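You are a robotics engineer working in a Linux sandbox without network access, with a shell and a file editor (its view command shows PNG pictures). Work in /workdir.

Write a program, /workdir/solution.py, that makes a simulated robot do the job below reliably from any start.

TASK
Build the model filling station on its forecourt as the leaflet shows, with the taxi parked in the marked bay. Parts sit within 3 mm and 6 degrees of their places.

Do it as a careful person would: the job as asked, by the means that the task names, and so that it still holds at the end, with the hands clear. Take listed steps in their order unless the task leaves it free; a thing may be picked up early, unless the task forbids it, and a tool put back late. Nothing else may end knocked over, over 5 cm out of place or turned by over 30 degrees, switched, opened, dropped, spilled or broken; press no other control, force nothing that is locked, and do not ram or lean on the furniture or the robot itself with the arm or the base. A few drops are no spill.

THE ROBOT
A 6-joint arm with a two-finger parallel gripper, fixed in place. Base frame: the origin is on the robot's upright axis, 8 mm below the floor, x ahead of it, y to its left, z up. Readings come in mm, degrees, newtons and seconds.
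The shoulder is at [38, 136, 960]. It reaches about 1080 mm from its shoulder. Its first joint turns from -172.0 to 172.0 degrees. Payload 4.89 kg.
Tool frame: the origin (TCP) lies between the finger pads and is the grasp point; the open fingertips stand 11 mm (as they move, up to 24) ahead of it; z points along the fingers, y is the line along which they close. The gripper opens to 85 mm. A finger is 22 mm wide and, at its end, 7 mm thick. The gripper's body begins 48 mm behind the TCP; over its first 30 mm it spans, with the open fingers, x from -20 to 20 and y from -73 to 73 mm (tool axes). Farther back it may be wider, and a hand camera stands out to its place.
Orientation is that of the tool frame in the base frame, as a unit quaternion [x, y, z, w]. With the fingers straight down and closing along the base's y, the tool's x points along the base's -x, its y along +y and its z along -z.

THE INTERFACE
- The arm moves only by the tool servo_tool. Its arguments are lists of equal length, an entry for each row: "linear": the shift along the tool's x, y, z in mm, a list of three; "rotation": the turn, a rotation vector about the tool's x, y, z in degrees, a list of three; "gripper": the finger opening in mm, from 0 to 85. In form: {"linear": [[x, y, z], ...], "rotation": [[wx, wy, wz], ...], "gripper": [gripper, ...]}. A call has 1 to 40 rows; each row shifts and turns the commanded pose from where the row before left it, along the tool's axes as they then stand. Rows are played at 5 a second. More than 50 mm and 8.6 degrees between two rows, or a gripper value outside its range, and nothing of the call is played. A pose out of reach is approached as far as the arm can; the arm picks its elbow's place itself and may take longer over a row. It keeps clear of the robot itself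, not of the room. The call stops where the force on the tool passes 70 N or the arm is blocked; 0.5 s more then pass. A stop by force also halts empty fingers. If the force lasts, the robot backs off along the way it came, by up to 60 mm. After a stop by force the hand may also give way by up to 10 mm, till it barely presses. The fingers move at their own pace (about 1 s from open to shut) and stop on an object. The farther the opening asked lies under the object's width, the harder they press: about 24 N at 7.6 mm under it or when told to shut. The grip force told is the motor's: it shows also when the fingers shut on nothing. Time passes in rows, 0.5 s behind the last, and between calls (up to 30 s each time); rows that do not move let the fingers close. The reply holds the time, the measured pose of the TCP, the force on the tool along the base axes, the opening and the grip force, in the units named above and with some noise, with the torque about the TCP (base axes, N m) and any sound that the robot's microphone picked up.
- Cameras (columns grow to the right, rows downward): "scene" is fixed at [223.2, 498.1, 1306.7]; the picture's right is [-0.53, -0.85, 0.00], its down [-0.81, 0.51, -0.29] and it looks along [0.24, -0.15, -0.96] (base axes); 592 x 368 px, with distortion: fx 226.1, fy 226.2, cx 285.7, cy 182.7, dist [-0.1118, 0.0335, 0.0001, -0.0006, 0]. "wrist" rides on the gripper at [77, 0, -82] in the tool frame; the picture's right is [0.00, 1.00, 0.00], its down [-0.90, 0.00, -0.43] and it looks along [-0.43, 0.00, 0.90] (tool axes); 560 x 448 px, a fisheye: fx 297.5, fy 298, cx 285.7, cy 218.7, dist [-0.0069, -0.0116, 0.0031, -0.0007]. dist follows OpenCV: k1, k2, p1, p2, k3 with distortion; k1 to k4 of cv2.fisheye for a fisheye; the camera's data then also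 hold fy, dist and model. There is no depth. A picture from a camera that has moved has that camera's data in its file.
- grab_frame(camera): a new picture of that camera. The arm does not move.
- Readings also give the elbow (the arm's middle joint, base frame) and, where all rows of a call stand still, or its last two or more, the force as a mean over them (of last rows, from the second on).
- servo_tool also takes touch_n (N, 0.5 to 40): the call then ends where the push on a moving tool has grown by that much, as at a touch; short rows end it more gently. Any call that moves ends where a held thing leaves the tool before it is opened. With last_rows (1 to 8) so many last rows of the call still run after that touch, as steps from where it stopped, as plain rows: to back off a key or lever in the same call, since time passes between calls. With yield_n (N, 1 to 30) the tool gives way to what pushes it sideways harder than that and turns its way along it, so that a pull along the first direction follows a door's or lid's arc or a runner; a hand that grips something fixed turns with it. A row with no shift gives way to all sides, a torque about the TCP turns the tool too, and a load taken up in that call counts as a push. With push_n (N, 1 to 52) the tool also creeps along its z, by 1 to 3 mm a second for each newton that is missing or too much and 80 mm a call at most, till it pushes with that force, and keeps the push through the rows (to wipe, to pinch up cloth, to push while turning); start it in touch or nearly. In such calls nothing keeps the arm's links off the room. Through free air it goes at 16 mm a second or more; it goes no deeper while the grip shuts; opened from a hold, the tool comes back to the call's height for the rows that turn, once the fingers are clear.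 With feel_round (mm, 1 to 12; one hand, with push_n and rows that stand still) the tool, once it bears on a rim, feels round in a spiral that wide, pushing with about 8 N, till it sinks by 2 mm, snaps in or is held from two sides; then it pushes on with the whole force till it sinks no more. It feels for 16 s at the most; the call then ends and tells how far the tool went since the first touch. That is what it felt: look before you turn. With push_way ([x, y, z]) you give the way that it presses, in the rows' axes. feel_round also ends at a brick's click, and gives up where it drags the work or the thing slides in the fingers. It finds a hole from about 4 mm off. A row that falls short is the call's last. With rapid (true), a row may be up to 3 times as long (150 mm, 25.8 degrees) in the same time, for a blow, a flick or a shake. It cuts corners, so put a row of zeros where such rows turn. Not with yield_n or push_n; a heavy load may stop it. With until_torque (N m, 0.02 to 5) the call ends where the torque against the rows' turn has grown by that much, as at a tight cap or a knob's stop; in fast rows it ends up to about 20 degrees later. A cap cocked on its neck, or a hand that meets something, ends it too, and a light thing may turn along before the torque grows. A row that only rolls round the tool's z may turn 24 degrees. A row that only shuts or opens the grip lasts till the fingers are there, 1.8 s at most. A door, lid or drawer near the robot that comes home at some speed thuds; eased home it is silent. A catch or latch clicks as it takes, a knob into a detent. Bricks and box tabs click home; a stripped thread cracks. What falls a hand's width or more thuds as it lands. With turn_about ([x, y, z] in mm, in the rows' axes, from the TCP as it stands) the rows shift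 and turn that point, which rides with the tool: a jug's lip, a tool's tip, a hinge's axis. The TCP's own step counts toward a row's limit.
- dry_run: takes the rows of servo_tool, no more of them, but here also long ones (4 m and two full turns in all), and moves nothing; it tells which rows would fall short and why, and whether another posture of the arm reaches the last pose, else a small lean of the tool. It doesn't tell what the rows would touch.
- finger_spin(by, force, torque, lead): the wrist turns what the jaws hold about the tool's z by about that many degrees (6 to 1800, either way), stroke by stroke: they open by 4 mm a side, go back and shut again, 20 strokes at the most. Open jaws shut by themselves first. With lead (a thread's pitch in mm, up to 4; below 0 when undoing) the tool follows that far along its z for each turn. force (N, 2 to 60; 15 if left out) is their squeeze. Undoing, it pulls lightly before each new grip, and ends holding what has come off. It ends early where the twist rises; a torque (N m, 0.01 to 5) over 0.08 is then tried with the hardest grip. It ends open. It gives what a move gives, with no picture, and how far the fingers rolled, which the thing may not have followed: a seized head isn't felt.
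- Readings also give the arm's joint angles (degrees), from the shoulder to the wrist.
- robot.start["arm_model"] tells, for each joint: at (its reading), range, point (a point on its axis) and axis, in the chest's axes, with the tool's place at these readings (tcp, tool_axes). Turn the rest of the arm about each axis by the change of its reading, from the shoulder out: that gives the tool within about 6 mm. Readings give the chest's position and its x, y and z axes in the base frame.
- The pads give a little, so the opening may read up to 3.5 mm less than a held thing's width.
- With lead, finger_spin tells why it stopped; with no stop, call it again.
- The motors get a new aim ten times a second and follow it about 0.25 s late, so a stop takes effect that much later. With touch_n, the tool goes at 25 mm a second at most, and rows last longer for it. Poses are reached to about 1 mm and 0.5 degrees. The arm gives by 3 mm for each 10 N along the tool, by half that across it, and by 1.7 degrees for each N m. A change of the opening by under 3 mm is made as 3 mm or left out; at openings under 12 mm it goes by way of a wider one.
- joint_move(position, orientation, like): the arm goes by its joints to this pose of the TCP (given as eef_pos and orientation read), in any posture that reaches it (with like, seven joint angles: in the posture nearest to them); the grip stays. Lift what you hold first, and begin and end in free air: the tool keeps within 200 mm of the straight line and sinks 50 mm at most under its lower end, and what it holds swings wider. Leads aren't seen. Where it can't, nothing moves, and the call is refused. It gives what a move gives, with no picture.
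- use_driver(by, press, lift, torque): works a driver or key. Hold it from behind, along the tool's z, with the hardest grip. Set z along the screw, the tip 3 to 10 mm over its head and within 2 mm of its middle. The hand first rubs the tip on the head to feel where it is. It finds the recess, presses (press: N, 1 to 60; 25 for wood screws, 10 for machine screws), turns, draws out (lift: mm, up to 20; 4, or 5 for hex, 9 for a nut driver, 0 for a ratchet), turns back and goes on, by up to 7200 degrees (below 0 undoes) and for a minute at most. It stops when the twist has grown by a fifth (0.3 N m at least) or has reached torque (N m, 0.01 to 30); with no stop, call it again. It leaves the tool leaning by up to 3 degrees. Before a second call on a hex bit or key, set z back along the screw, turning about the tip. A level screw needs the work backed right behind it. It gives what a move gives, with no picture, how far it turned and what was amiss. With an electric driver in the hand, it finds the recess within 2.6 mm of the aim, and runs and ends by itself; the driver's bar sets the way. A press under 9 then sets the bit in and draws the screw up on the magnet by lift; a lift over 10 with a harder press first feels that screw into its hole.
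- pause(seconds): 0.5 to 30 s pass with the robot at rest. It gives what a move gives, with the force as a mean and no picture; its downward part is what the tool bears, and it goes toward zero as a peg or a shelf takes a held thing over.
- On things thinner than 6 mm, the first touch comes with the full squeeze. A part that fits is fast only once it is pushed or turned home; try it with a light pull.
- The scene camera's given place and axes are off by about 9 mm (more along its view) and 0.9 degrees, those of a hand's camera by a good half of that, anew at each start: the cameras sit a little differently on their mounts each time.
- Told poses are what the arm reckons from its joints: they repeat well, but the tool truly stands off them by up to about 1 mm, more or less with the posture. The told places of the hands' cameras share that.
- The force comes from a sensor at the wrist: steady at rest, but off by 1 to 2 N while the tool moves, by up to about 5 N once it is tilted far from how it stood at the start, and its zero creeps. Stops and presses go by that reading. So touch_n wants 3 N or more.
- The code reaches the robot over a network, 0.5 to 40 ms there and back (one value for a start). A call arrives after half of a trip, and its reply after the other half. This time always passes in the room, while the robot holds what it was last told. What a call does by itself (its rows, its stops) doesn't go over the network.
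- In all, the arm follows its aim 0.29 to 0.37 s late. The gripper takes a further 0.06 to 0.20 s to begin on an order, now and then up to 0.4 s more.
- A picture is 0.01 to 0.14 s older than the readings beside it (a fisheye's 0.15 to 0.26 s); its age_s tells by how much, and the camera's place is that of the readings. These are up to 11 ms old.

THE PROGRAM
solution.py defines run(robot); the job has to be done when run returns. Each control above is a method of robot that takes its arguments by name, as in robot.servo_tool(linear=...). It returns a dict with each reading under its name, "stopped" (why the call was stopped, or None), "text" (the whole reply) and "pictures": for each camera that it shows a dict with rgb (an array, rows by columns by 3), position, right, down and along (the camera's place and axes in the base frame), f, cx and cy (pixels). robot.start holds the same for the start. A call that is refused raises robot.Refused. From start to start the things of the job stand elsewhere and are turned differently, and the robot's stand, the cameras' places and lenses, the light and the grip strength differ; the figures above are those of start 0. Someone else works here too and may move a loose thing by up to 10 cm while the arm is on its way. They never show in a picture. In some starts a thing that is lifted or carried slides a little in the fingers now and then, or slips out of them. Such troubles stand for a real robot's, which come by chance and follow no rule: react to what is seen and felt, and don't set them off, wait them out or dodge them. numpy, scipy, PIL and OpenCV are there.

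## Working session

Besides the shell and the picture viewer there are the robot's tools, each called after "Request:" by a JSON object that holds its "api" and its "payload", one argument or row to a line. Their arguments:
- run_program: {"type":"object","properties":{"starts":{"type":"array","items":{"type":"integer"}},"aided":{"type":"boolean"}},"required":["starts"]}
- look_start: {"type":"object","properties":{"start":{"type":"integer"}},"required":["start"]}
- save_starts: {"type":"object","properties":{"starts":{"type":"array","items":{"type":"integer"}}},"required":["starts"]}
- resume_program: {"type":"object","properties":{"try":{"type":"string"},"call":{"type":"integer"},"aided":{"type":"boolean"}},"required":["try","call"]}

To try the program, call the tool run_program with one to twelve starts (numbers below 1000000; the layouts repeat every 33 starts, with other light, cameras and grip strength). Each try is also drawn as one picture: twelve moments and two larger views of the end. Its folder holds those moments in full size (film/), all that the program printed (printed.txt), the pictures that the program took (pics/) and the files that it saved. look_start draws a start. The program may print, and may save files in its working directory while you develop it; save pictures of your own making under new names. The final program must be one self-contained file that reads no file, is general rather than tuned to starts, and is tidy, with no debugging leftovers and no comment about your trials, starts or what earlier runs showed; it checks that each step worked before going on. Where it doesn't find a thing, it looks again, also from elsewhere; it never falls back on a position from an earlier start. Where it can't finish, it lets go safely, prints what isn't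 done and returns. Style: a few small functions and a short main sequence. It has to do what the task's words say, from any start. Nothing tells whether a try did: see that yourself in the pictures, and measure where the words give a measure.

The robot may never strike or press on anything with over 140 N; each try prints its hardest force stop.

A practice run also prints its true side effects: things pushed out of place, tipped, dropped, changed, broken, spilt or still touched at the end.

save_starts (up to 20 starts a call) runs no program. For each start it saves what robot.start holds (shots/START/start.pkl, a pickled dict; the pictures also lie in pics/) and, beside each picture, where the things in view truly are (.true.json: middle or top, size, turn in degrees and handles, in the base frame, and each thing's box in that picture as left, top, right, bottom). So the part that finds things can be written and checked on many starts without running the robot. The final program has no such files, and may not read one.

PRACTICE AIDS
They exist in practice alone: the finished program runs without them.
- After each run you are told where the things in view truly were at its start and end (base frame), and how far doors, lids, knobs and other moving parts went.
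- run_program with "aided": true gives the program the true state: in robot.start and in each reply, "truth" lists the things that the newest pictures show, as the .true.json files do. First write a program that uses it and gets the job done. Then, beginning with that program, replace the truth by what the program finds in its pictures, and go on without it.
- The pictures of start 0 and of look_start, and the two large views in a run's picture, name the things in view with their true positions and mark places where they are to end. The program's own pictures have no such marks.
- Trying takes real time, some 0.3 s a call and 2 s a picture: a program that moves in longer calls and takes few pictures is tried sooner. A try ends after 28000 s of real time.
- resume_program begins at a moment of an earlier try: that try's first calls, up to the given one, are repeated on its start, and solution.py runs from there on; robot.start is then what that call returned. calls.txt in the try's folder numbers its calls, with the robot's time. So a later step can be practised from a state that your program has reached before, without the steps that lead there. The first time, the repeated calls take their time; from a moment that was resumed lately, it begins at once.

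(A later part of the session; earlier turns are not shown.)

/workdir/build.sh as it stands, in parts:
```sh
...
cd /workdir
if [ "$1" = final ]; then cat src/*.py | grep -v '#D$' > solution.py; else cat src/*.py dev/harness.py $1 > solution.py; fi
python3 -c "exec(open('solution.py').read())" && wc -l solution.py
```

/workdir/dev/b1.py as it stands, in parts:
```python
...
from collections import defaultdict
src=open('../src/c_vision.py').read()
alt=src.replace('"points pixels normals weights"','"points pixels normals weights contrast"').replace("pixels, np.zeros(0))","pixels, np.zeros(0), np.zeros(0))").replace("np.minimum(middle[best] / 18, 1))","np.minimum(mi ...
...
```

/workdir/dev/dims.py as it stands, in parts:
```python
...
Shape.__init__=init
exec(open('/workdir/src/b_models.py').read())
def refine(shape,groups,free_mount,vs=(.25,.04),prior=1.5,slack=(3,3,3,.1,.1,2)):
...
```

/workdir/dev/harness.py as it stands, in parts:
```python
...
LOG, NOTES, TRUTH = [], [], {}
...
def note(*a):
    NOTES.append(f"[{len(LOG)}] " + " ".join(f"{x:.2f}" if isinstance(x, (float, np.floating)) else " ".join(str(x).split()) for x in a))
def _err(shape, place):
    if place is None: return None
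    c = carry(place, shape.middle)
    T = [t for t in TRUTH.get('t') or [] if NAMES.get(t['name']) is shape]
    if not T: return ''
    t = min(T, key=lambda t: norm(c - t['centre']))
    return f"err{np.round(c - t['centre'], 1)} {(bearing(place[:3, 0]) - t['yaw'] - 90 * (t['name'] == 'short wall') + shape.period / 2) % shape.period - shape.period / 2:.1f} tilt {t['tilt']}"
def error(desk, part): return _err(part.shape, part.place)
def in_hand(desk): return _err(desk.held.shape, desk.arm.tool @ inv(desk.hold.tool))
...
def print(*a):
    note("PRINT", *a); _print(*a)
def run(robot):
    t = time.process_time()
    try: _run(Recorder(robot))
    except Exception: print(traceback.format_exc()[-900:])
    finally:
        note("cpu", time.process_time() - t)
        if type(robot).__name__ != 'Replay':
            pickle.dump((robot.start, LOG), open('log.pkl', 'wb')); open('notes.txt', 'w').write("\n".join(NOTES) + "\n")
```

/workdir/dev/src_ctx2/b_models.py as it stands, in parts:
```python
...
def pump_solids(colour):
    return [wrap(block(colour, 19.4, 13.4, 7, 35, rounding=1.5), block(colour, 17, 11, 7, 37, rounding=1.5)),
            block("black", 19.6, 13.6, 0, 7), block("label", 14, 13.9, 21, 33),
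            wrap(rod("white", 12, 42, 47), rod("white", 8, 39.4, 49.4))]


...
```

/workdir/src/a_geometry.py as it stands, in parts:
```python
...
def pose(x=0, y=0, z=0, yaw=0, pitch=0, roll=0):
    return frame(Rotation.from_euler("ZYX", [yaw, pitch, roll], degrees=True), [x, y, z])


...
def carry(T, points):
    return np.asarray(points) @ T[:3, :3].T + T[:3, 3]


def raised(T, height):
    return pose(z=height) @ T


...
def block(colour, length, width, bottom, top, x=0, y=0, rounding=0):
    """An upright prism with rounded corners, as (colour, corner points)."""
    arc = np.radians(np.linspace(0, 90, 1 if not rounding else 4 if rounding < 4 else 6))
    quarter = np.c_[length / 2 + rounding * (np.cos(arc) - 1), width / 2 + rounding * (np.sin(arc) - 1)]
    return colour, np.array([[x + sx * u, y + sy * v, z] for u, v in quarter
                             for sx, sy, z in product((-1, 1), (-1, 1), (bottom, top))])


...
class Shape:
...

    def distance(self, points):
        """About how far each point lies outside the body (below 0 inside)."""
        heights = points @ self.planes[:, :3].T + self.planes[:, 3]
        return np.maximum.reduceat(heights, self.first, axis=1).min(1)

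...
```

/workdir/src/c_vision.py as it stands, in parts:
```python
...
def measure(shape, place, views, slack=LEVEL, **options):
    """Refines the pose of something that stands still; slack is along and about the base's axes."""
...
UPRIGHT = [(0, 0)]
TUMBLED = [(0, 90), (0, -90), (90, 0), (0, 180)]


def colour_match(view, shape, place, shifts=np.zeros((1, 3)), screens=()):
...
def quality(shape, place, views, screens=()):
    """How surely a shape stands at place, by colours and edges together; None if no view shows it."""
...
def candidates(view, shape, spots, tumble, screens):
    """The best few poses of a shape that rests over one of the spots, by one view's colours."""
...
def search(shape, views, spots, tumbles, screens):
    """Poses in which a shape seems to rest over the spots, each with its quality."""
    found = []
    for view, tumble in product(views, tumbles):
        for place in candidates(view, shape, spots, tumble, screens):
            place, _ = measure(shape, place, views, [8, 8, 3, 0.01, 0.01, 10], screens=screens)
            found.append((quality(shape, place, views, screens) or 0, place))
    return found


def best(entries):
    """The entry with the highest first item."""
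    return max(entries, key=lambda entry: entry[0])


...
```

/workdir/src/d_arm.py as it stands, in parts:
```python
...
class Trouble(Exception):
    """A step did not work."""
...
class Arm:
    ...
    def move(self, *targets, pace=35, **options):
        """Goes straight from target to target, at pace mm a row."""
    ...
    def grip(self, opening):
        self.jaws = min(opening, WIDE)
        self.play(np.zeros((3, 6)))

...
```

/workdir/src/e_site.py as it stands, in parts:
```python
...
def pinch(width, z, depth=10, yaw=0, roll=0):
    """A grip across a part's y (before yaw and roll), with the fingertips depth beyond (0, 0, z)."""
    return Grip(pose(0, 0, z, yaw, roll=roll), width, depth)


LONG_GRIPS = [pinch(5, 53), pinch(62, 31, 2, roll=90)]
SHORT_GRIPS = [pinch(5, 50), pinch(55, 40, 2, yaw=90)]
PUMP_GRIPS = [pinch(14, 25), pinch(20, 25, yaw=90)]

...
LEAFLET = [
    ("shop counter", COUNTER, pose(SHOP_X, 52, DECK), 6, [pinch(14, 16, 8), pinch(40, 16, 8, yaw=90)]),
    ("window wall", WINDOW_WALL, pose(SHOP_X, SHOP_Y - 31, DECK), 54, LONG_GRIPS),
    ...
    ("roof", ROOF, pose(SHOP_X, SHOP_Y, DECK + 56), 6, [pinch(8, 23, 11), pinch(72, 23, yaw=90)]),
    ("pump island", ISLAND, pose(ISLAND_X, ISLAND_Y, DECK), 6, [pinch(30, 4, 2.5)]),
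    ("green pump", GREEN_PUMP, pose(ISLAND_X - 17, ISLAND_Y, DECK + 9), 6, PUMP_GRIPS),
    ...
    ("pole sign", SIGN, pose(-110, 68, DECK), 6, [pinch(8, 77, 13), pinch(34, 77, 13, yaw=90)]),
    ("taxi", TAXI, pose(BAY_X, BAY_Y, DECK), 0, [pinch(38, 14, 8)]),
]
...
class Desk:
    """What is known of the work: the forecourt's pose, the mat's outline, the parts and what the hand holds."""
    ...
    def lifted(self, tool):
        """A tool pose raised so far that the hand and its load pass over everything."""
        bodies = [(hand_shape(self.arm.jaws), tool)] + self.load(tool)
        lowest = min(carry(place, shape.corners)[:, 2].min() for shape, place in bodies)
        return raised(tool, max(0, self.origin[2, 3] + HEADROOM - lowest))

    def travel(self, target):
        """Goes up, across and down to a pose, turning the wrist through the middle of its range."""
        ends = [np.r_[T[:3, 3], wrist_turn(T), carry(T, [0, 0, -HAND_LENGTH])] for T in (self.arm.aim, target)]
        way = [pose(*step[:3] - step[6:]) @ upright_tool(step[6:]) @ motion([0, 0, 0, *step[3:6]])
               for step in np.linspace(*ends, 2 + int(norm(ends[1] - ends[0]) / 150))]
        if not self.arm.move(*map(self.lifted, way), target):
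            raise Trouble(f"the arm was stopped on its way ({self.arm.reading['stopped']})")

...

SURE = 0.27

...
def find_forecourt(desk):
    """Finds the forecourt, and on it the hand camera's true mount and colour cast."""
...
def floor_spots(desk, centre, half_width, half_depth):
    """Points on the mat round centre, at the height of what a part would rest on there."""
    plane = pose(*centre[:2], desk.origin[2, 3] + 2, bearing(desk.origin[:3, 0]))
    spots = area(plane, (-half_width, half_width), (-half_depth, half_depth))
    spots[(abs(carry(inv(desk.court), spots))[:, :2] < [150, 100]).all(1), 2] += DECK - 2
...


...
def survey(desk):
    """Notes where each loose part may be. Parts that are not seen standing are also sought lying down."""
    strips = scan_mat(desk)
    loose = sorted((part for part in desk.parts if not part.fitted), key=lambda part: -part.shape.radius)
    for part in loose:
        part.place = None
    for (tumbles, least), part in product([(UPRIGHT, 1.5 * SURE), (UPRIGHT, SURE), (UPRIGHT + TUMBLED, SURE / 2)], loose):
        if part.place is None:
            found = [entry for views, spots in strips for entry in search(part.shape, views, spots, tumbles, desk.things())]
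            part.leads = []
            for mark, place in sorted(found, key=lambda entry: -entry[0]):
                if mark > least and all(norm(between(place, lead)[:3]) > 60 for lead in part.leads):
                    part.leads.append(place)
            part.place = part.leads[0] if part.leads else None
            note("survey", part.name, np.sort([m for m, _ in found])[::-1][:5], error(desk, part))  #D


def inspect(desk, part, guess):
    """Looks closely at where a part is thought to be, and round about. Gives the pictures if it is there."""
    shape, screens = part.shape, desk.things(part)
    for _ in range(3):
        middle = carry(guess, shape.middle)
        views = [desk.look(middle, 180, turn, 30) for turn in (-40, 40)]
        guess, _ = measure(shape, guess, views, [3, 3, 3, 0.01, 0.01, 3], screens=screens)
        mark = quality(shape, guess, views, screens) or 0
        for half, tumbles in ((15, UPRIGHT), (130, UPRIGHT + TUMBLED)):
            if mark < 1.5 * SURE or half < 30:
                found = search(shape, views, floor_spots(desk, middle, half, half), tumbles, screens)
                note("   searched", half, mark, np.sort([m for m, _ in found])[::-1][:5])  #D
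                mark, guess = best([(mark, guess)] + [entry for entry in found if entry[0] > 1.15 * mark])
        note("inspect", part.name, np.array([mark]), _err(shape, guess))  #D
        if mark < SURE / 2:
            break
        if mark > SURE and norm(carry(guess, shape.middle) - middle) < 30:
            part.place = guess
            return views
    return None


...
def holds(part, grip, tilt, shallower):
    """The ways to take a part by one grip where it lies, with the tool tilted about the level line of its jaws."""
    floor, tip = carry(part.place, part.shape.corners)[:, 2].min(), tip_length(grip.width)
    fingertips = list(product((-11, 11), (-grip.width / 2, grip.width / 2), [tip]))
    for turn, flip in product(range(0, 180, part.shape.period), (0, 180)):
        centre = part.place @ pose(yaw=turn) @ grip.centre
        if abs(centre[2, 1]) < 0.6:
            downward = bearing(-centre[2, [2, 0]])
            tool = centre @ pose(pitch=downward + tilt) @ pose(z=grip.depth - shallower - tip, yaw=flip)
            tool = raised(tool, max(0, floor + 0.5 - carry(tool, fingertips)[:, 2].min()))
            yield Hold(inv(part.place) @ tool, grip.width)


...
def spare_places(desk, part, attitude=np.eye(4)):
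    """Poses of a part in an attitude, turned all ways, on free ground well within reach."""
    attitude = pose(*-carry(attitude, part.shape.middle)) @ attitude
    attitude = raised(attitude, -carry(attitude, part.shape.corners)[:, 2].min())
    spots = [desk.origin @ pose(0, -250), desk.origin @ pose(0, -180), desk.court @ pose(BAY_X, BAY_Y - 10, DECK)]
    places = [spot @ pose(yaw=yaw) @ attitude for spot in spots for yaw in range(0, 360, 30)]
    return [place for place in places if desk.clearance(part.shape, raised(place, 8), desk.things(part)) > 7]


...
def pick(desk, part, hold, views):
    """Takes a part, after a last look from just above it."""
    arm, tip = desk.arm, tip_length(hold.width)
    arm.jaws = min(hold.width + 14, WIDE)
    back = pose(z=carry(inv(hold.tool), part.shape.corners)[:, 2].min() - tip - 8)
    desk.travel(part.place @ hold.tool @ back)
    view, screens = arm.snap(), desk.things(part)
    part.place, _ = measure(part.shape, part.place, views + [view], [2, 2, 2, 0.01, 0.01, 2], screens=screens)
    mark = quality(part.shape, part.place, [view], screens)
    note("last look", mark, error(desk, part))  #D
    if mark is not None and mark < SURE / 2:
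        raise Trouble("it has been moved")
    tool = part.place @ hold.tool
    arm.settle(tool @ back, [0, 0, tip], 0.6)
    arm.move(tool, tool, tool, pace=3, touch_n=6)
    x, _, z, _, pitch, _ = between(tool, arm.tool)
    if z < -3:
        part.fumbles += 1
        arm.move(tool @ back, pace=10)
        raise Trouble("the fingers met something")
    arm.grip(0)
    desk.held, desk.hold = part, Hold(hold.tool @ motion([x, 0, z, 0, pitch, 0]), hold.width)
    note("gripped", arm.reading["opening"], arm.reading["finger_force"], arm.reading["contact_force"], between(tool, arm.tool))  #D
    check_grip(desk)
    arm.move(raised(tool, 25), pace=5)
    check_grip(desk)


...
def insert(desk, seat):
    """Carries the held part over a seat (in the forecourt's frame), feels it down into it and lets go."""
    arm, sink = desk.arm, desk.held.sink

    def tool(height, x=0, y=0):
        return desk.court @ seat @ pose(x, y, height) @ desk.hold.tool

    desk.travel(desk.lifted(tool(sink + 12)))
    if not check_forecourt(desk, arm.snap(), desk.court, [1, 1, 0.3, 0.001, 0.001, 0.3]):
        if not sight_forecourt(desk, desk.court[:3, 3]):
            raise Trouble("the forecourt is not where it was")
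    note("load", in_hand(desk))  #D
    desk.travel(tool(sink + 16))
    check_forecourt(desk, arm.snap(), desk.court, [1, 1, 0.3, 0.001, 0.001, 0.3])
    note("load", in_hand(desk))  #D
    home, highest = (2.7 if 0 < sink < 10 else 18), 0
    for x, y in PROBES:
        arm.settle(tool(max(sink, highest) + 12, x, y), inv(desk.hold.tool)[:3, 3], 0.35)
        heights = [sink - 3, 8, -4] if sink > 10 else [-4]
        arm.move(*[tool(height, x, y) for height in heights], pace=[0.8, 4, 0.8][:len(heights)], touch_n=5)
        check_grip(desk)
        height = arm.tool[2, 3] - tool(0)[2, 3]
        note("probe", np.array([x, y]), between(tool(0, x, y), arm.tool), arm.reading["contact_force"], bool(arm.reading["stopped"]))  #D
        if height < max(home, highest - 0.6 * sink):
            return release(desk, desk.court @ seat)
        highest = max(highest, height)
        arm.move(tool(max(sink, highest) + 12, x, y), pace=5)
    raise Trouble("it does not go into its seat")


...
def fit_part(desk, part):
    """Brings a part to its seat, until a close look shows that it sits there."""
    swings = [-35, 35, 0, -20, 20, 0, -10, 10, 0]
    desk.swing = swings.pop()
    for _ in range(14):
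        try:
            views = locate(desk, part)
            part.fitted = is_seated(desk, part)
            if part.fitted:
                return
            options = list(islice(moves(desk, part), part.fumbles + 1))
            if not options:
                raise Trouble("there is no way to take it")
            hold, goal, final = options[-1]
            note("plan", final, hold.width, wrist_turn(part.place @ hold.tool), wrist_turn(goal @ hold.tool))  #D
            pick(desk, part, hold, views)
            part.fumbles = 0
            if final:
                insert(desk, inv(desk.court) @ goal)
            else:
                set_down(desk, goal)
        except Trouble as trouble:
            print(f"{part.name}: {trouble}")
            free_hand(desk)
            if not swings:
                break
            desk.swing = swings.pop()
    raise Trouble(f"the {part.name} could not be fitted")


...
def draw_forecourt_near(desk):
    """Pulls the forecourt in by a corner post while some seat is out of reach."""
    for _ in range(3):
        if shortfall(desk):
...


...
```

View /workdir/dev/m.png

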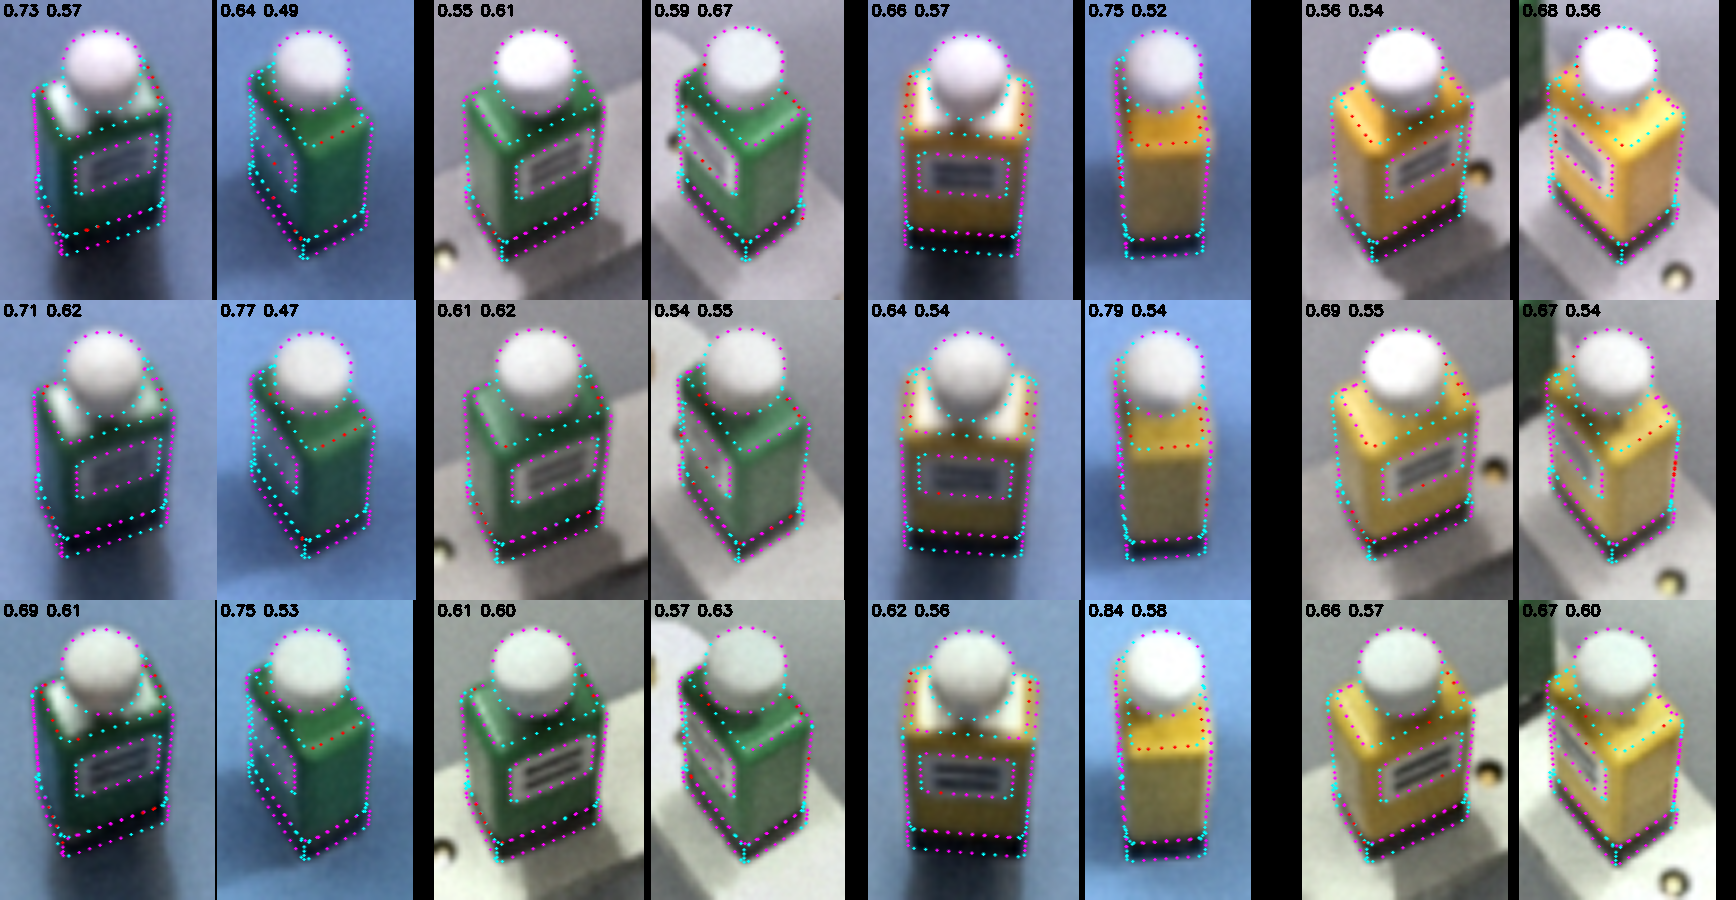

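```bash
cd /workdir && python3 - <<'E'
def sub(p,*pairs):
    s=open(p).read()
    for a,b in pairs:
        assert a in s,a
        s=s.replace(a,b)
    open(p,'w').write(s)
sub('src/a_geometry.py',('''    def distance(self, points):''','''    def bottom(self, place):
        """The height of the body's lowest point when it is at place."""
        return carry(place, self.corners)[:, 2].min()

    def distance(self, points):'''))
sub('src/b_models.py',('block("black", 19.6, 13.6, 0, 7)','block("black", 19.4, 13.4, 0, 7, rounding=1.5)'))
sub('src/c_vision.py',('''        for place in candidates(view, shape, spots, tumble, screens):
            place, _ = measure(shape, place, views, [8, 8, 3, 0.01, 0.01, 10], screens=screens)
            found.append((quality(shape, place, views, screens) or 0, place))
''','''        for rough in candidates(view, shape, spots, tumble, screens):
            for lean, reaches, trust in (RESTING, LEANING)[:len(tumbles)]:
                place, _ = measure(shape, rough, views, [8, 8, 3, lean, lean, 10], reaches=reaches, screens=screens)
                afloat = np.clip(abs(shape.bottom(place) - shape.bottom(rough)) - 2, 0, 4)
                found.append(((quality(shape, place, views, screens) or 0) * (trust - 0.1 * any(tumble) - 0.05 * afloat), place))
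'''),('''TUMBLED = [(0, 90), (0, -90), (90, 0), (0, 180)]
''','''TUMBLED = [(0, 90), (0, -90), (90, 0), (0, 180)]
RESTING, LEANING = (0.01, (5, 3, 2), 1), (15, (12, 8, 5, 3, 2), 0.9)
'''))
sub('src/e_site.py',
('pinch(30, 4, 2.5)','pinch(30, 4, 3.5)'),('pinch(38, 14, 8)','pinch(38, 14, 12)'),
('pinch(55, 40, 2, yaw=90)]','pinch(55, 40, 2, yaw=90), pinch(62, 31, 2, roll=90)]'),
('pinch(20, 25, yaw=90)]','pinch(20, 25, yaw=90), pinch(49, 25, roll=90)]'),
('pinch(40, 16, 8, yaw=90)]','pinch(40, 16, 8, yaw=90), pinch(30, 15, roll=90)]'),
('SURE = 0.27','FAINT, LIKELY, SURE = 0.12, 0.22, 0.32'),
('[(UPRIGHT, 1.5 * SURE), (UPRIGHT, SURE), (UPRIGHT + TUMBLED, SURE / 2)]','[(UPRIGHT, SURE), (UPRIGHT, LIKELY), (UPRIGHT + TUMBLED, FAINT)]'),
('''        for half, tumbles in ((15, UPRIGHT), (130, UPRIGHT + TUMBLED)):
            if mark < 1.5 * SURE or half < 30:
                found = search(shape, views, floor_spots(desk, middle, half, half), tumbles, screens)
                note("   searched", half, mark, np.sort([m for m, _ in found])[::-1][:5])  #D
                mark, guess = best([(mark, guess)] + [entry for entry in found if entry[0] > 1.15 * mark])
''','''        half, tumbles = (15, UPRIGHT) if mark > SURE else (130, UPRIGHT + TUMBLED)
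        found = search(shape, views, floor_spots(desk, middle, half, half), tumbles, screens)
        note("   searched", half, mark, np.sort([m for m, _ in found])[::-1][:5]); keep(desk, part, middle)  #D
        mark, guess = best([(mark, guess)] + [entry for entry in found if entry[0] > 1.1 * mark])
'''),
('mark < SURE / 2','mark < FAINT'),('if mark > SURE and norm','if mark > LIKELY and norm'),
('(2.7 if 0','(1.8 if 0'),
('lowest = min(carry(place, shape.corners)[:, 2].min() for shape, place in bodies)','lowest = min(shape.bottom(place) for shape, place in bodies)'),
('floor, tip = carry(part.place, part.shape.corners)[:, 2].min(), ','floor, tip = part.shape.bottom(part.place), '),
('-carry(attitude, part.shape.corners)[:, 2].min()','-part.shape.bottom(attitude)'),
('carry(inv(hold.tool), part.shape.corners)[:, 2].min()','part.shape.bottom(inv(hold.tool))'),
('arm.move(tool, tool, tool, pace=3, touch_n=6)','arm.move(*3 * [raised(tool, -0.5)], pace=3, touch_n=6)'),
('    swings = [-35, 35, 0, -20, 20, 0, -10, 10, 0]\n','    swings = [-35, 35, 0, -20, 20, 0, -10, 10, 0]\n    swings = swings[-globals().get("NSW", 9):]  #D\n'),
)
sub('dev/harness.py',('def error(','''KEPT = []
def keep(desk, part, middle): KEPT.append((len(LOG), part.name, middle, desk.court, desk.origin, desk.mat, desk.arm.mount, desk.arm.gains, [(p.place, p.fitted) for p in desk.parts]))
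def error('''),("open('log.pkl', 'wb'));","open('log.pkl', 'wb')); pickle.dump(KEPT, open('kept.pkl', 'wb'));"),
("tilt {t['tilt']}","mytilt {np.degrees(np.arccos(min(1, place[2, 2]))):.0f} tilt {t['tilt']}"))
E
cat > dev/x2.py <<'E'

NSW = 4
def _run(robot):
    global pick
    rng = np.random.default_rng(int(robot.start["pictures"]["scene"]["rgb"].sum()))
    desk, real, dropped = Desk(robot), pick, set()
    def pick(desk, part, hold, views):
        real(desk, part, hold, views)
        if part not in dropped:
            dropped.add(part); h = rng.uniform(10, 110); T = raised(desk.arm.aim, h); u = 0
            if rng.random() < .3:
                u = rng.uniform(.1, .7); T = desk.lifted(pose(*u * ((desk.court @ part.seat)[:2, 3] - T[:2, 3])) @ T); desk.travel(T)
            desk.arm.move(T, T); desk.arm.grip(hold.width + 10); note("DROP", part.name, h, u)
            desk.arm.grip(0); desk.arm.grip(0)
            raise Trouble("test drop")
    find_forecourt(desk); survey(desk); draw_forecourt_near(desk)
    for part in desk.parts[:6] if rng.random() < .55 else desk.parts[6:]:
        try: fit_part(desk, part)
        except Trouble as t: print("FAILED", t)
E
./build.sh dev/x2.py
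```

```text
1213 solution.py
```

Request:
{"api": "run_program", "payload": {
  "starts": [66,67,68,70,71,72,75,77,79,80],
  "aided": true
}}

```text
start 66: the program ran to its end; ended at 830 s after 458 calls; force stops 0; side effects: none; picture: runs/012_start66/film.png
truly, at the start (base frame, mm): model forecourt middle [590.0, 554.0, 766.0], turned -43.0 degrees; shop counter middle [774.0, 175.0, 751.0], turned 165.0 degrees; long wall middle [739.0, 358.0, 766.0], turned -45.0 degrees; window wall middle [696.0, 315.0, 766.0], turned -45.0 degrees; short wall middle [618.0, 281.0, 766.0], turned -45.0 degrees; short wall middle [660.0, 238.0, 766.0], turned -45.0 degrees; shop roof middle [807.0, 245.0, 750.0], turned -45.0 degrees; pump island middle [309.0, 643.0, 743.0], turned -49.0 degrees; green pump middle [263.0, 562.0, 760.0], turned -33.0 degrees; yellow pump middle [207.0, 619.0, 760.0], turned -53.0 degrees; canopy column middle [211.0, 736.0, 775.0], turned -45.0 degrees; canopy column middle [150.0, 676.0, 775.0], turned -45.0 degrees; forecourt canopy middle [366.0, 704.0, 748.0], turned -42.0 degrees; pole sign middle [439.0, 759.0, 778.0], turned 106.0 degrees; model taxi middle [676.0, 133.0, 753.0], turned -51.0 degrees; blue parts tray middle [274.0, 672.0, 738.0], turned -45.0 degrees
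truly, at the end (base frame, mm): model forecourt middle [590.0, 554.0, 766.0], turned -43.0 degrees; shop counter middle [774.0, 175.0, 751.0], turned 165.0 degrees; long wall middle [739.0, 358.0, 766.0], turned -45.0 degrees; window wall middle [696.0, 315.0, 766.0], turned -45.0 degrees; short wall middle [618.0, 281.0, 766.0], turned -45.0 degrees; short wall middle [660.0, 238.0, 766.0], turned -45.0 degrees; shop roof middle [807.0, 245.0, 750.0], turned -45.0 degrees; pump island middle [522.0, 587.0, 755.0], turned -43.0 degrees; green pump middle [509.0, 598.0, 781.0], turned -43.0 degrees; yellow pump middle [535.0, 575.0, 781.0], turned -43.0 degrees; canopy column middle [485.0, 621.0, 796.0], turned -60.0 degrees; canopy column middle [559.0, 552.0, 796.0], turned -48.0 degrees; forecourt canopy middle [522.0, 587.0, 843.0], turned -43.0 degrees; pole sign middle [555.0, 678.0, 794.0], turned 137.0 degrees; model taxi middle [608.0, 463.0, 765.0], turned -43.0 degrees; blue parts tray middle [710.0, 231.0, 738.0], turned -45.0 degrees
pump island: test drop
green pump: test drop
yellow pump: test drop
left column: test drop
right column: test drop
canopy: test drop
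pole sign: test drop
taxi: test drop

start 67: the program ran to its end; ended at 750 s after 390 calls; force stops 0; side effects: none; picture: runs/012_start67/film.png
truly, at the start (base frame, mm): model forecourt middle [549.0, 638.0, 782.0], turned -49.0 degrees; shop counter middle [625.0, 285.0, 767.0], turned 141.0 degrees; long wall middle [661.0, 426.0, 782.0], turned -49.0 degrees; window wall middle [615.0, 387.0, 782.0], turned -49.0 degrees; short wall middle [535.0, 357.0, 782.0], turned -49.0 degrees; short wall middle [574.0, 312.0, 782.0], turned -49.0 degrees; shop roof middle [721.0, 309.0, 766.0], turned -49.0 degrees; pump island middle [259.0, 746.0, 759.0], turned -53.0 degrees; green pump middle [207.0, 668.0, 777.0], turned -37.0 degrees; yellow pump middle [155.0, 729.0, 777.0], turned -57.0 degrees; canopy column middle [167.0, 845.0, 791.0], turned -49.0 degrees; canopy column middle [103.0, 789.0, 791.0], turned -49.0 degrees; forecourt canopy middle [320.0, 802.0, 764.0], turned -46.0 degrees; pole sign middle [372.0, 969.0, 794.0], turned 62.0 degrees; model taxi middle [583.0, 207.0, 769.0], turned -55.0 degrees; blue parts tray middle [226.0, 777.0, 754.0], turned -49.0 degrees
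truly, at the end (base frame, mm): model forecourt middle [527.0, 618.0, 782.0], turned -49.0 degrees; window wall middle [590.0, 570.0, 794.0], turned -49.0 degrees; short wall middle [646.0, 553.0, 794.0], turned -49.0 degrees; shop roof middle [615.0, 589.0, 834.0], turned -49.0 degrees; pump island middle [259.0, 746.0, 759.0], turned -53.0 degrees; green pump middle [207.0, 668.0, 777.0], turned -37.0 degrees; yellow pump middle [155.0, 729.0, 777.0], turned -57.0 degrees; canopy column middle [167.0, 845.0, 791.0], turned -49.0 degrees; canopy column middle [103.0, 789.0, 791.0], turned -49.0 degrees; forecourt canopy middle [320.0, 802.0, 764.0], turned -46.0 degrees; pole sign middle [372.0, 969.0, 794.0], turned 62.0 degrees; model taxi middle [583.0, 206.0, 769.0], turned -55.0 degrees; model filling station leaflet middle [723.0, 782.0, 880.0], turned -48.0 degrees; blue parts tray middle [623.0, 301.0, 754.0], turned -49.0 degrees
shop counter: test drop
window wall: test drop
long wall: test drop
left short wall: test drop
right short wall: test drop
roof: test drop

start 68: the program ran to its end; ended at 799 s after 416 calls; force stops 0; side effects: none; picture: runs/012_start68/film.png
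truly, at the start (base frame, mm): model forecourt middle [588.0, 614.0, 777.0], turned -43.0 degrees; shop counter middle [705.0, 250.0, 762.0], turned -32.0 degrees; long wall middle [739.0, 411.0, 777.0], turned -43.0 degrees; window wall middle [698.0, 368.0, 777.0], turned -43.0 degrees; short wall middle [621.0, 329.0, 777.0], turned -43.0 degrees; short wall middle [665.0, 288.0, 777.0], turned -43.0 degrees; shop roof middle [812.0, 302.0, 761.0], turned -43.0 degrees; pump island middle [304.0, 691.0, 754.0], turned -48.0 degrees; green pump middle [260.0, 609.0, 771.0], turned -32.0 degrees; yellow pump middle [202.0, 664.0, 771.0], turned -52.0 degrees; canopy column middle [204.0, 781.0, 786.0], turned -44.0 degrees; canopy column middle [145.0, 720.0, 786.0], turned -44.0 degrees; forecourt canopy middle [455.0, 826.0, 755.0], turned -40.0 degrees; pole sign middle [355.0, 883.0, 789.0], turned -163.0 degrees; model taxi middle [686.0, 185.0, 764.0], turned -49.0 degrees; blue parts tray middle [715.0, 283.0, 749.0], turned -43.0 degrees
truly, at the end (base frame, mm): model forecourt middle [575.0, 599.0, 777.0], turned -44.0 degrees; window wall middle [642.0, 558.0, 789.0], turned -44.0 degrees; shop roof middle [664.0, 580.0, 829.0], turned -44.0 degrees; pump island middle [304.0, 691.0, 754.0], turned -48.0 degrees; green pump middle [260.0, 609.0, 771.0], turned -32.0 degrees; yellow pump middle [202.0, 664.0, 771.0], turned -52.0 degrees; canopy column middle [204.0, 781.0, 786.0], turned -44.0 degrees; canopy column middle [145.0, 720.0, 786.0], turned -44.0 degrees; forecourt canopy middle [455.0, 826.0, 755.0], turned -40.0 degrees; pole sign middle [355.0, 883.0, 789.0], turned -163.0 degrees; model taxi middle [686.0, 185.0, 764.0], turned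 -49.0 degrees; model filling station leaflet middle [781.0, 769.0, 875.0], turned -50.0 degrees; blue parts tray middle [715.0, 283.0, 749.0], turned -43.0 degrees
shop counter: test drop
window wall: test drop
long wall: test drop
left short wall: test drop
right short wall: test drop
roof: it has been moved
roof: test drop

start 70: the program ran to its end; ended at 819 s after 423 calls; force stops 0; side effects: none; picture: runs/012_start70/film.png
truly, at the start (base frame, mm): model forecourt middle [638.0, 533.0, 778.0], turned -49.0 degrees; shop counter middle [709.0, 166.0, 762.0], turned 69.0 degrees; long wall middle [757.0, 311.0, 778.0], turned -52.0 degrees; window wall middle [709.0, 274.0, 778.0], turned -52.0 degrees; short wall middle [628.0, 248.0, 778.0], turned -52.0 degrees; short wall middle [665.0, 201.0, 778.0], turned -52.0 degrees; shop roof middle [797.0, 183.0, 762.0], turned -52.0 degrees; pump island middle [343.0, 644.0, 755.0], turned -48.0 degrees; green pump middle [298.0, 562.0, 772.0], turned -32.0 degrees; yellow pump middle [240.0, 618.0, 772.0], turned -52.0 degrees; canopy column middle [243.0, 735.0, 787.0], turned -44.0 degrees; canopy column middle [183.0, 674.0, 787.0], turned -44.0 degrees; forecourt canopy middle [398.0, 705.0, 760.0], turned -41.0 degrees; pole sign middle [435.0, 772.0, 790.0], turned 52.0 degrees; model taxi middle [712.0, 96.0, 764.0], turned 34.0 degrees; blue parts tray middle [713.0, 188.0, 750.0], turned -52.0 degrees
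truly, at the end (base frame, mm): model forecourt middle [638.0, 533.0, 778.0], turned -49.0 degrees; window wall middle [702.0, 485.0, 790.0], turned -49.0 degrees; shop roof middle [725.0, 506.0, 830.0], turned -49.0 degrees; pump island middle [343.0, 644.0, 755.0], turned -48.0 degrees; green pump middle [298.0, 562.0, 772.0], turned -32.0 degrees; yellow pump middle [240.0, 618.0, 772.0], turned -52.0 degrees; canopy column middle [243.0, 735.0, 787.0], turned -44.0 degrees; canopy column middle [183.0, 674.0, 787.0], turned -44.0 degrees; forecourt canopy middle [398.0, 705.0, 760.0], turned -41.0 degrees; pole sign middle [435.0, 772.0, 790.0], turned 52.0 degrees; model taxi middle [712.0, 96.0, 764.0], turned 34.0 degrees; model filling station leaflet middle [841.0, 656.0, 876.0], turned -55.0 degrees; blue parts tray middle [713.0, 188.0, 750.0], turned -52.0 degrees
shop counter: test drop
window wall: test drop
long wall: test drop
left short wall: test drop
right short wall: test drop
roof: test drop

start 71: the program ran to its end; ended at 796 s after 424 calls; force stops 0; side effects: none; picture: runs/012_start71/film.png
truly, at the start (base frame, mm): model forecourt middle [615.0, 544.0, 774.0], turned -47.0 degrees; shop counter middle [678.0, 197.0, 758.0], turned 35.0 degrees; long wall middle [741.0, 320.0, 774.0], turned -50.0 degrees; window wall middle [695.0, 282.0, 774.0], turned -50.0 degrees; short wall middle [614.0, 254.0, 774.0], turned -50.0 degrees; short wall middle [652.0, 208.0, 774.0], turned -50.0 degrees; shop roof middle [800.0, 202.0, 758.0], turned -50.0 degrees; pump island middle [313.0, 652.0, 751.0], turned -58.0 degrees; green pump middle [255.0, 579.0, 768.0], turned -42.0 degrees; yellow pump middle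 [207.0, 644.0, 768.0], turned -62.0 degrees; canopy column middle [229.0, 758.0, 783.0], turned -54.0 degrees; canopy column middle [160.0, 708.0, 783.0], turned -54.0 degrees; forecourt canopy middle [435.0, 879.0, 752.0], turned -78.0 degrees; pole sign middle [500.0, 752.0, 786.0], turned -73.0 degrees; model taxi middle [671.0, 97.0, 760.0], turned -114.0 degrees; blue parts tray middle [701.0, 196.0, 746.0], turned -50.0 degrees
truly, at the end (base frame, mm): model forecourt middle [615.0, 544.0, 774.0], turned -47.0 degrees; shop counter middle [706.0, 523.0, 770.0], turned 133.0 degrees; long wall middle [727.0, 542.0, 786.0], turned -47.0 degrees; window wall middle [681.0, 499.0, 786.0], turned -47.0 degrees; short wall middle [671.0, 556.0, 786.0], turned -47.0 degrees; short wall middle [707.0, 290.0, 753.0], turned -140.0 degrees; shop roof middle [836.0, 433.0, 754.0], turned -62.0 degrees; pump island middle [313.0, 652.0, 751.0], turned -58.0 degrees; green pump middle [255.0, 579.0, 768.0], turned -42.0 degrees; yellow pump middle [207.0, 644.0, 768.0], turned -62.0 degrees; canopy column middle [229.0, 758.0, 783.0], turned -54.0 degrees; canopy column middle [160.0, 708.0, 783.0], turned -54.0 degrees; forecourt canopy middle [435.0, 879.0, 752.0], turned -78.0 degrees; pole sign middle [500.0, 752.0, 786.0], turned -73.0 degrees; model taxi middle [670.0, 97.0, 760.0], turned -114.0 degrees; blue parts tray middle [699.0, 197.0, 746.0], turned -50.0 degrees
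shop counter: test drop
window wall: test drop
long wall: test drop
left short wall: test drop
right short wall: test drop
right short wall: the fingers met something
right short wall: the fingers met something
right short wall: the fingers met something
FAILED the right short wall could not be fitted
roof: test drop
roof: there is no way to take it
roof: there is no way to take it
roof: there is no way to take it
FAILED the roof could not be fitted

start 72: the program ran to its end; ended at 1516 s after 679 calls; force stops 0; side effects: none; picture: runs/012_start72/film.png
truly, at the start (base frame, mm): model forecourt middle [556.0, 667.0, 779.0], turned -40.0 degrees; shop counter middle [665.0, 338.0, 764.0], turned 43.0 degrees; long wall middle [716.0, 482.0, 779.0], turned -43.0 degrees; window wall middle [675.0, 438.0, 779.0], turned -43.0 degrees; short wall middle [599.0, 400.0, 779.0], turned -43.0 degrees; short wall middle [643.0, 359.0, 779.0], turned -43.0 degrees; shop roof middle [790.0, 373.0, 763.0], turned -43.0 degrees; pump island middle [266.0, 738.0, 756.0], turned -44.0 degrees; green pump middle [226.0, 653.0, 774.0], turned -28.0 degrees; yellow pump middle [165.0, 705.0, 774.0], turned -48.0 degrees; canopy column middle [160.0, 821.0, 788.0], turned -40.0 degrees; canopy column middle [105.0, 757.0, 788.0], turned -40.0 degrees; forecourt canopy middle [317.0, 803.0, 761.0], turned -37.0 degrees; pole sign middle [371.0, 932.0, 791.0], turned -49.0 degrees; model taxi middle [664.0, 255.0, 766.0], turned -49.0 degrees; blue parts tray middle [693.0, 354.0, 751.0], turned -43.0 degrees
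truly, at the end (base frame, mm): model forecourt middle [530.0, 636.0, 779.0], turned -41.0 degrees; shop counter middle [666.0, 338.0, 764.0], turned 43.0 degrees; long wall middle [717.0, 481.0, 779.0], turned -43.0 degrees; window wall middle [676.0, 437.0, 779.0], turned -43.0 degrees; short wall middle [603.0, 396.0, 779.0], turned -43.0 degrees; short wall middle [646.0, 356.0, 779.0], turned -43.0 degrees; shop roof middle [790.0, 373.0, 763.0], turned -43.0 degrees; pump island middle [461.0, 666.0, 768.0], turned -41.0 degrees; green pump middle [448.0, 677.0, 795.0], turned 139.0 degrees; yellow pump middle [474.0, 655.0, 795.0], turned -41.0 degrees; canopy column middle [422.0, 699.0, 809.0], turned -53.0 degrees; canopy column middle [499.0, 633.0, 809.0], turned -59.0 degrees; forecourt canopy middle [461.0, 666.0, 856.0], turned -41.0 degrees; pole sign middle [490.0, 759.0, 807.0], turned -41.0 degrees; model taxi middle [443.0, 528.0, 764.0], turned 55.0 degrees; blue parts tray middle [694.0, 352.0, 751.0], turned -43.0 degrees
pump island: test drop
green pump: test drop
yellow pump: test drop
left column: test drop
right column: test drop
right column: the arm was stopped on its way (stopped in row 18: the held thing left the tool; the commanded pose is now the measured one)
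canopy: test drop
pole sign: test drop
taxi: test drop
taxi: it was not found
taxi: it was not found
taxi: it was not found
FAILED the taxi could not be fitted

start 75: the program ran to its end; ended at 1476 s after 654 calls; force stops 0; side effects: none; picture: runs/012_start75/film.png
truly, at the start (base frame, mm): model forecourt middle [709.0, 471.0, 772.0], turned -44.0 degrees; shop counter middle [766.0, 14.0, 757.0], turned 166.0 degrees; long wall middle [841.0, 258.0, 772.0], turned -50.0 degrees; window wall middle [795.0, 219.0, 772.0], turned -50.0 degrees; short wall middle [714.0, 191.0, 772.0], turned -50.0 degrees; short wall middle [752.0, 145.0, 772.0], turned -50.0 degrees; shop roof middle [900.0, 140.0, 756.0], turned -50.0 degrees; pump island middle [410.0, 574.0, 749.0], turned -53.0 degrees; green pump middle [358.0, 497.0, 767.0], turned -37.0 degrees; yellow pump middle [306.0, 557.0, 767.0], turned -57.0 degrees; canopy column middle [318.0, 673.0, 781.0], turned -49.0 degrees; canopy column middle [253.0, 618.0, 781.0], turned -49.0 degrees; forecourt canopy middle [557.0, 705.0, 750.0], turned -32.0 degrees; pole sign middle [451.0, 657.0, 788.0], turned 150.0 degrees; model taxi middle [704.0, 86.0, 759.0], turned -51.0 degrees; blue parts tray middle [801.0, 134.0, 744.0], turned -50.0 degrees
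truly, at the end (base frame, mm): model forecourt middle [691.0, 455.0, 772.0], turned -45.0 degrees; shop counter middle [766.0, 14.0, 757.0], turned 166.0 degrees; long wall middle [841.0, 258.0, 772.0], turned -50.0 degrees; window wall middle [794.0, 220.0, 772.0], turned -50.0 degrees; short wall middle [715.0, 192.0, 772.0], turned -50.0 degrees; short wall middle [753.0, 146.0, 772.0], turned -50.0 degrees; shop roof middle [900.0, 140.0, 756.0], turned -51.0 degrees; pump island middle [625.0, 490.0, 761.0], turned -46.0 degrees; green pump middle [613.0, 503.0, 788.0], turned -46.0 degrees; yellow pump middle [636.0, 478.0, 788.0], turned -45.0 degrees; canopy column middle [660.0, 454.0, 802.0], turned -68.0 degrees; canopy column middle [589.0, 527.0, 802.0], turned -37.0 degrees; forecourt canopy middle [625.0, 490.0, 849.0], turned -45.0 degrees; pole sign middle [662.0, 581.0, 800.0], turned 135.0 degrees; model taxi middle [708.0, 119.0, 759.0], turned -51.0 degrees; blue parts tray middle [801.0, 134.0, 744.0], turned -50.0 degrees
pump island: test drop
pump island: it was not found
pump island: there is no way to take it
pump island: it has been moved
FAILED the pump island could not be fitted
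green pump: test drop
yellow pump: test drop
left column: test drop
right column: test drop
canopy: test drop
pole sign: test drop
taxi: test drop
taxi: there is no way to take it
taxi: there is no way to take it
taxi: there is no way to take it
FAILED the taxi could not be fitted

start 77: the program ran to its end; ended at 820 s after 456 calls; force stops 0; side effects: none; picture: runs/012_start77/film.png
truly, at the start (base frame, mm): model forecourt middle [738.0, 589.0, 768.0], turned -50.0 degrees; shop counter middle [875.0, 170.0, 753.0], turned 84.0 degrees; long wall middle [871.0, 377.0, 768.0], turned -50.0 degrees; window wall middle [826.0, 338.0, 768.0], turned -50.0 degrees; short wall middle [745.0, 309.0, 768.0], turned -50.0 degrees; short wall middle [784.0, 263.0, 768.0], turned -50.0 degrees; shop roof middle [931.0, 260.0, 752.0], turned -50.0 degrees; pump island middle [456.0, 689.0, 745.0], turned -52.0 degrees; green pump middle [405.0, 611.0, 763.0], turned -36.0 degrees; yellow pump middle [352.0, 670.0, 763.0], turned -56.0 degrees; canopy column middle [362.0, 787.0, 777.0], turned -48.0 degrees; canopy column middle [299.0, 730.0, 777.0], turned -48.0 degrees; forecourt canopy middle [583.0, 902.0, 746.0], turned 119.0 degrees; pole sign middle [617.0, 774.0, 780.0], turned 100.0 degrees; model taxi middle [741.0, 190.0, 755.0], turned -44.0 degrees; blue parts tray middle [422.0, 719.0, 740.0], turned -48.0 degrees
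truly, at the end (base frame, mm): model forecourt middle [660.0, 524.0, 768.0], turned -51.0 degrees; shop counter middle [876.0, 170.0, 753.0], turned 84.0 degrees; long wall middle [871.0, 377.0, 768.0], turned -49.0 degrees; window wall middle [826.0, 338.0, 768.0], turned -50.0 degrees; short wall middle [745.0, 309.0, 768.0], turned -50.0 degrees; short wall middle [784.0, 263.0, 768.0], turned -50.0 degrees; shop roof middle [932.0, 260.0, 752.0], turned -49.0 degrees; pump island middle [598.0, 566.0, 757.0], turned -51.0 degrees; green pump middle [587.0, 579.0, 784.0], turned -51.0 degrees; yellow pump middle [608.0, 553.0, 784.0], turned -51.0 degrees; canopy column middle [565.0, 606.0, 798.0], turned -66.0 degrees; canopy column middle [629.0, 527.0, 798.0], turned -73.0 degrees; forecourt canopy middle [583.0, 901.0, 746.0], turned 118.0 degrees; pole sign middle [699.0, 720.0, 741.0], turned 80.0 degrees; model taxi middle [667.0, 431.0, 767.0], turned -51.0 degrees; blue parts tray middle [833.0, 252.0, 740.0], turned -49.0 degrees
pump island: test drop
green pump: test drop
yellow pump: test drop
left column: test drop
right column: test drop
canopy: there is no way to take it
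canopy: there is no way to take it
canopy: there is no way to take it
canopy: test drop
FAILED the canopy could not be fitted
pole sign: test drop
pole sign: there is no way to take it
pole sign: there is no way to take it
pole sign: there is no way to take it
FAILED the pole sign could not be fitted
taxi: the fingers met something
taxi: test drop

start 79: the program ran to its end; ended at 762 s after 395 calls; force stops 0; side effects: none; picture: runs/012_start79/film.png
truly, at the start (base frame, mm): model forecourt middle [575.0, 652.0, 774.0], turned -44.0 degrees; shop counter middle [725.0, 293.0, 758.0], turned -111.0 degrees; long wall middle [716.0, 454.0, 774.0], turned -45.0 degrees; window wall middle [673.0, 412.0, 774.0], turned -45.0 degrees; short wall middle [596.0, 377.0, 774.0], turned -45.0 degrees; short wall middle [638.0, 334.0, 774.0], turned -45.0 degrees; shop roof middle [785.0, 342.0, 758.0], turned -45.0 degrees; pump island middle [285.0, 738.0, 751.0], turned -49.0 degrees; green pump middle [239.0, 657.0, 768.0], turned -33.0 degrees; yellow pump middle [182.0, 713.0, 768.0], turned -53.0 degrees; canopy column middle [186.0, 830.0, 783.0], turned -45.0 degrees; canopy column middle [126.0, 770.0, 783.0], turned -45.0 degrees; forecourt canopy middle [389.0, 970.0, 752.0], turned 136.0 degrees; pole sign middle [261.0, 935.0, 790.0], turned -134.0 degrees; model taxi middle [654.0, 230.0, 760.0], turned -51.0 degrees; blue parts tray middle [687.0, 327.0, 746.0], turned -45.0 degrees
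truly, at the end (base frame, mm): model forecourt middle [545.0, 621.0, 774.0], turned -45.0 degrees; window wall middle [612.0, 579.0, 786.0], turned -45.0 degrees; short wall middle [600.0, 634.0, 786.0], turned -45.0 degrees; shop roof middle [635.0, 601.0, 826.0], turned -45.0 degrees; pump island middle [285.0, 738.0, 751.0], turned -49.0 degrees; green pump middle [239.0, 657.0, 768.0], turned -33.0 degrees; yellow pump middle [182.0, 713.0, 768.0], turned -53.0 degrees; canopy column middle [186.0, 830.0, 783.0], turned -45.0 degrees; canopy column middle [126.0, 770.0, 783.0], turned -45.0 degrees; forecourt canopy middle [389.0, 970.0, 752.0], turned 136.0 degrees; pole sign middle [261.0, 935.0, 790.0], turned -134.0 degrees; model taxi middle [654.0, 230.0, 760.0], turned -51.0 degrees; model filling station leaflet middle [769.0, 792.0, 871.0], turned -42.0 degrees; blue parts tray middle [687.0, 327.0, 746.0], turned -45.0 degrees
shop counter: test drop
window wall: test drop
long wall: test drop
left short wall: test drop
right short wall: test drop
roof: test drop

start 80: the program ran to its end; ended at 1274 s after 607 calls; force stops 0; side effects: none; picture: runs/012_start80/film.png
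truly, at the start (base frame, mm): model forecourt middle [656.0, 652.0, 770.0], turned -44.0 degrees; shop counter middle [684.0, 189.0, 750.0], turned 109.0 degrees; long wall middle [644.0, 355.0, 770.0], turned 46.0 degrees; window wall middle [687.0, 313.0, 770.0], turned 46.0 degrees; short wall middle [724.0, 236.0, 770.0], turned 46.0 degrees; short wall middle [765.0, 279.0, 770.0], turned 46.0 degrees; shop roof middle [755.0, 426.0, 754.0], turned 46.0 degrees; pump island middle [362.0, 729.0, 747.0], turned -48.0 degrees; green pump middle [317.0, 647.0, 764.0], turned -32.0 degrees; yellow pump middle [260.0, 703.0, 764.0], turned -52.0 degrees; canopy column middle [261.0, 820.0, 779.0], turned -44.0 degrees; canopy column middle [202.0, 759.0, 779.0], turned -44.0 degrees; forecourt canopy middle [417.0, 791.0, 752.0], turned -41.0 degrees; pole sign middle [420.0, 918.0, 782.0], turned -10.0 degrees; model taxi middle [869.0, 297.0, 756.0], turned 40.0 degrees; blue parts tray middle [326.0, 757.0, 742.0], turned -44.0 degrees
truly, at the end (base frame, mm): model forecourt middle [600.0, 597.0, 770.0], turned -42.0 degrees; shop counter middle [692.0, 583.0, 766.0], turned 138.0 degrees; long wall middle [687.0, 390.0, 747.0], turned 50.0 degrees; window wall middle [646.0, 423.0, 753.0], turned 39.0 degrees; short wall middle [664.0, 513.0, 753.0], turned -142.0 degrees; shop roof middle [605.0, 492.0, 768.0], turned 45.0 degrees; pump island middle [362.0, 729.0, 747.0], turned -48.0 degrees; green pump middle [317.0, 647.0, 764.0], turned -32.0 degrees; yellow pump middle [260.0, 703.0, 764.0], turned -52.0 degrees; canopy column middle [261.0, 820.0, 779.0], turned -44.0 degrees; forecourt canopy middle [417.0, 791.0, 752.0], turned -41.0 degrees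; pole sign middle [420.0, 918.0, 782.0], turned -10.0 degrees; model taxi middle [859.0, 303.0, 756.0], turned 39.0 degrees; blue parts tray middle [762.0, 336.0, 742.0], turned 45.0 degrees; model filling station leaflet middle [817.0, 827.0, 867.0], turned -49.0 degrees; blue parts tray middle [326.0, 757.0, 742.0], turned -44.0 degrees
shop counter: test drop
window wall: test drop
window wall: it is not in the fingers
window wall: it is not in the fingers
window wall: there is no way to take it
FAILED the window wall could not be fitted
long wall: it has been moved
long wall: it has been moved
long wall: it has been moved
long wall: it has been moved
FAILED the long wall could not be fitted
left short wall: test drop
right short wall: it is not in the fingers
right short wall: it was not found
right short wall: test drop
right short wall: it is not in the fingers
FAILED the right short wall could not be fitted
roof: test drop
roof: the forecourt is not where it was
roof: the forecourt is not where it was
roof: the forecourt is not where it was
FAILED the roof could not be fitted
```

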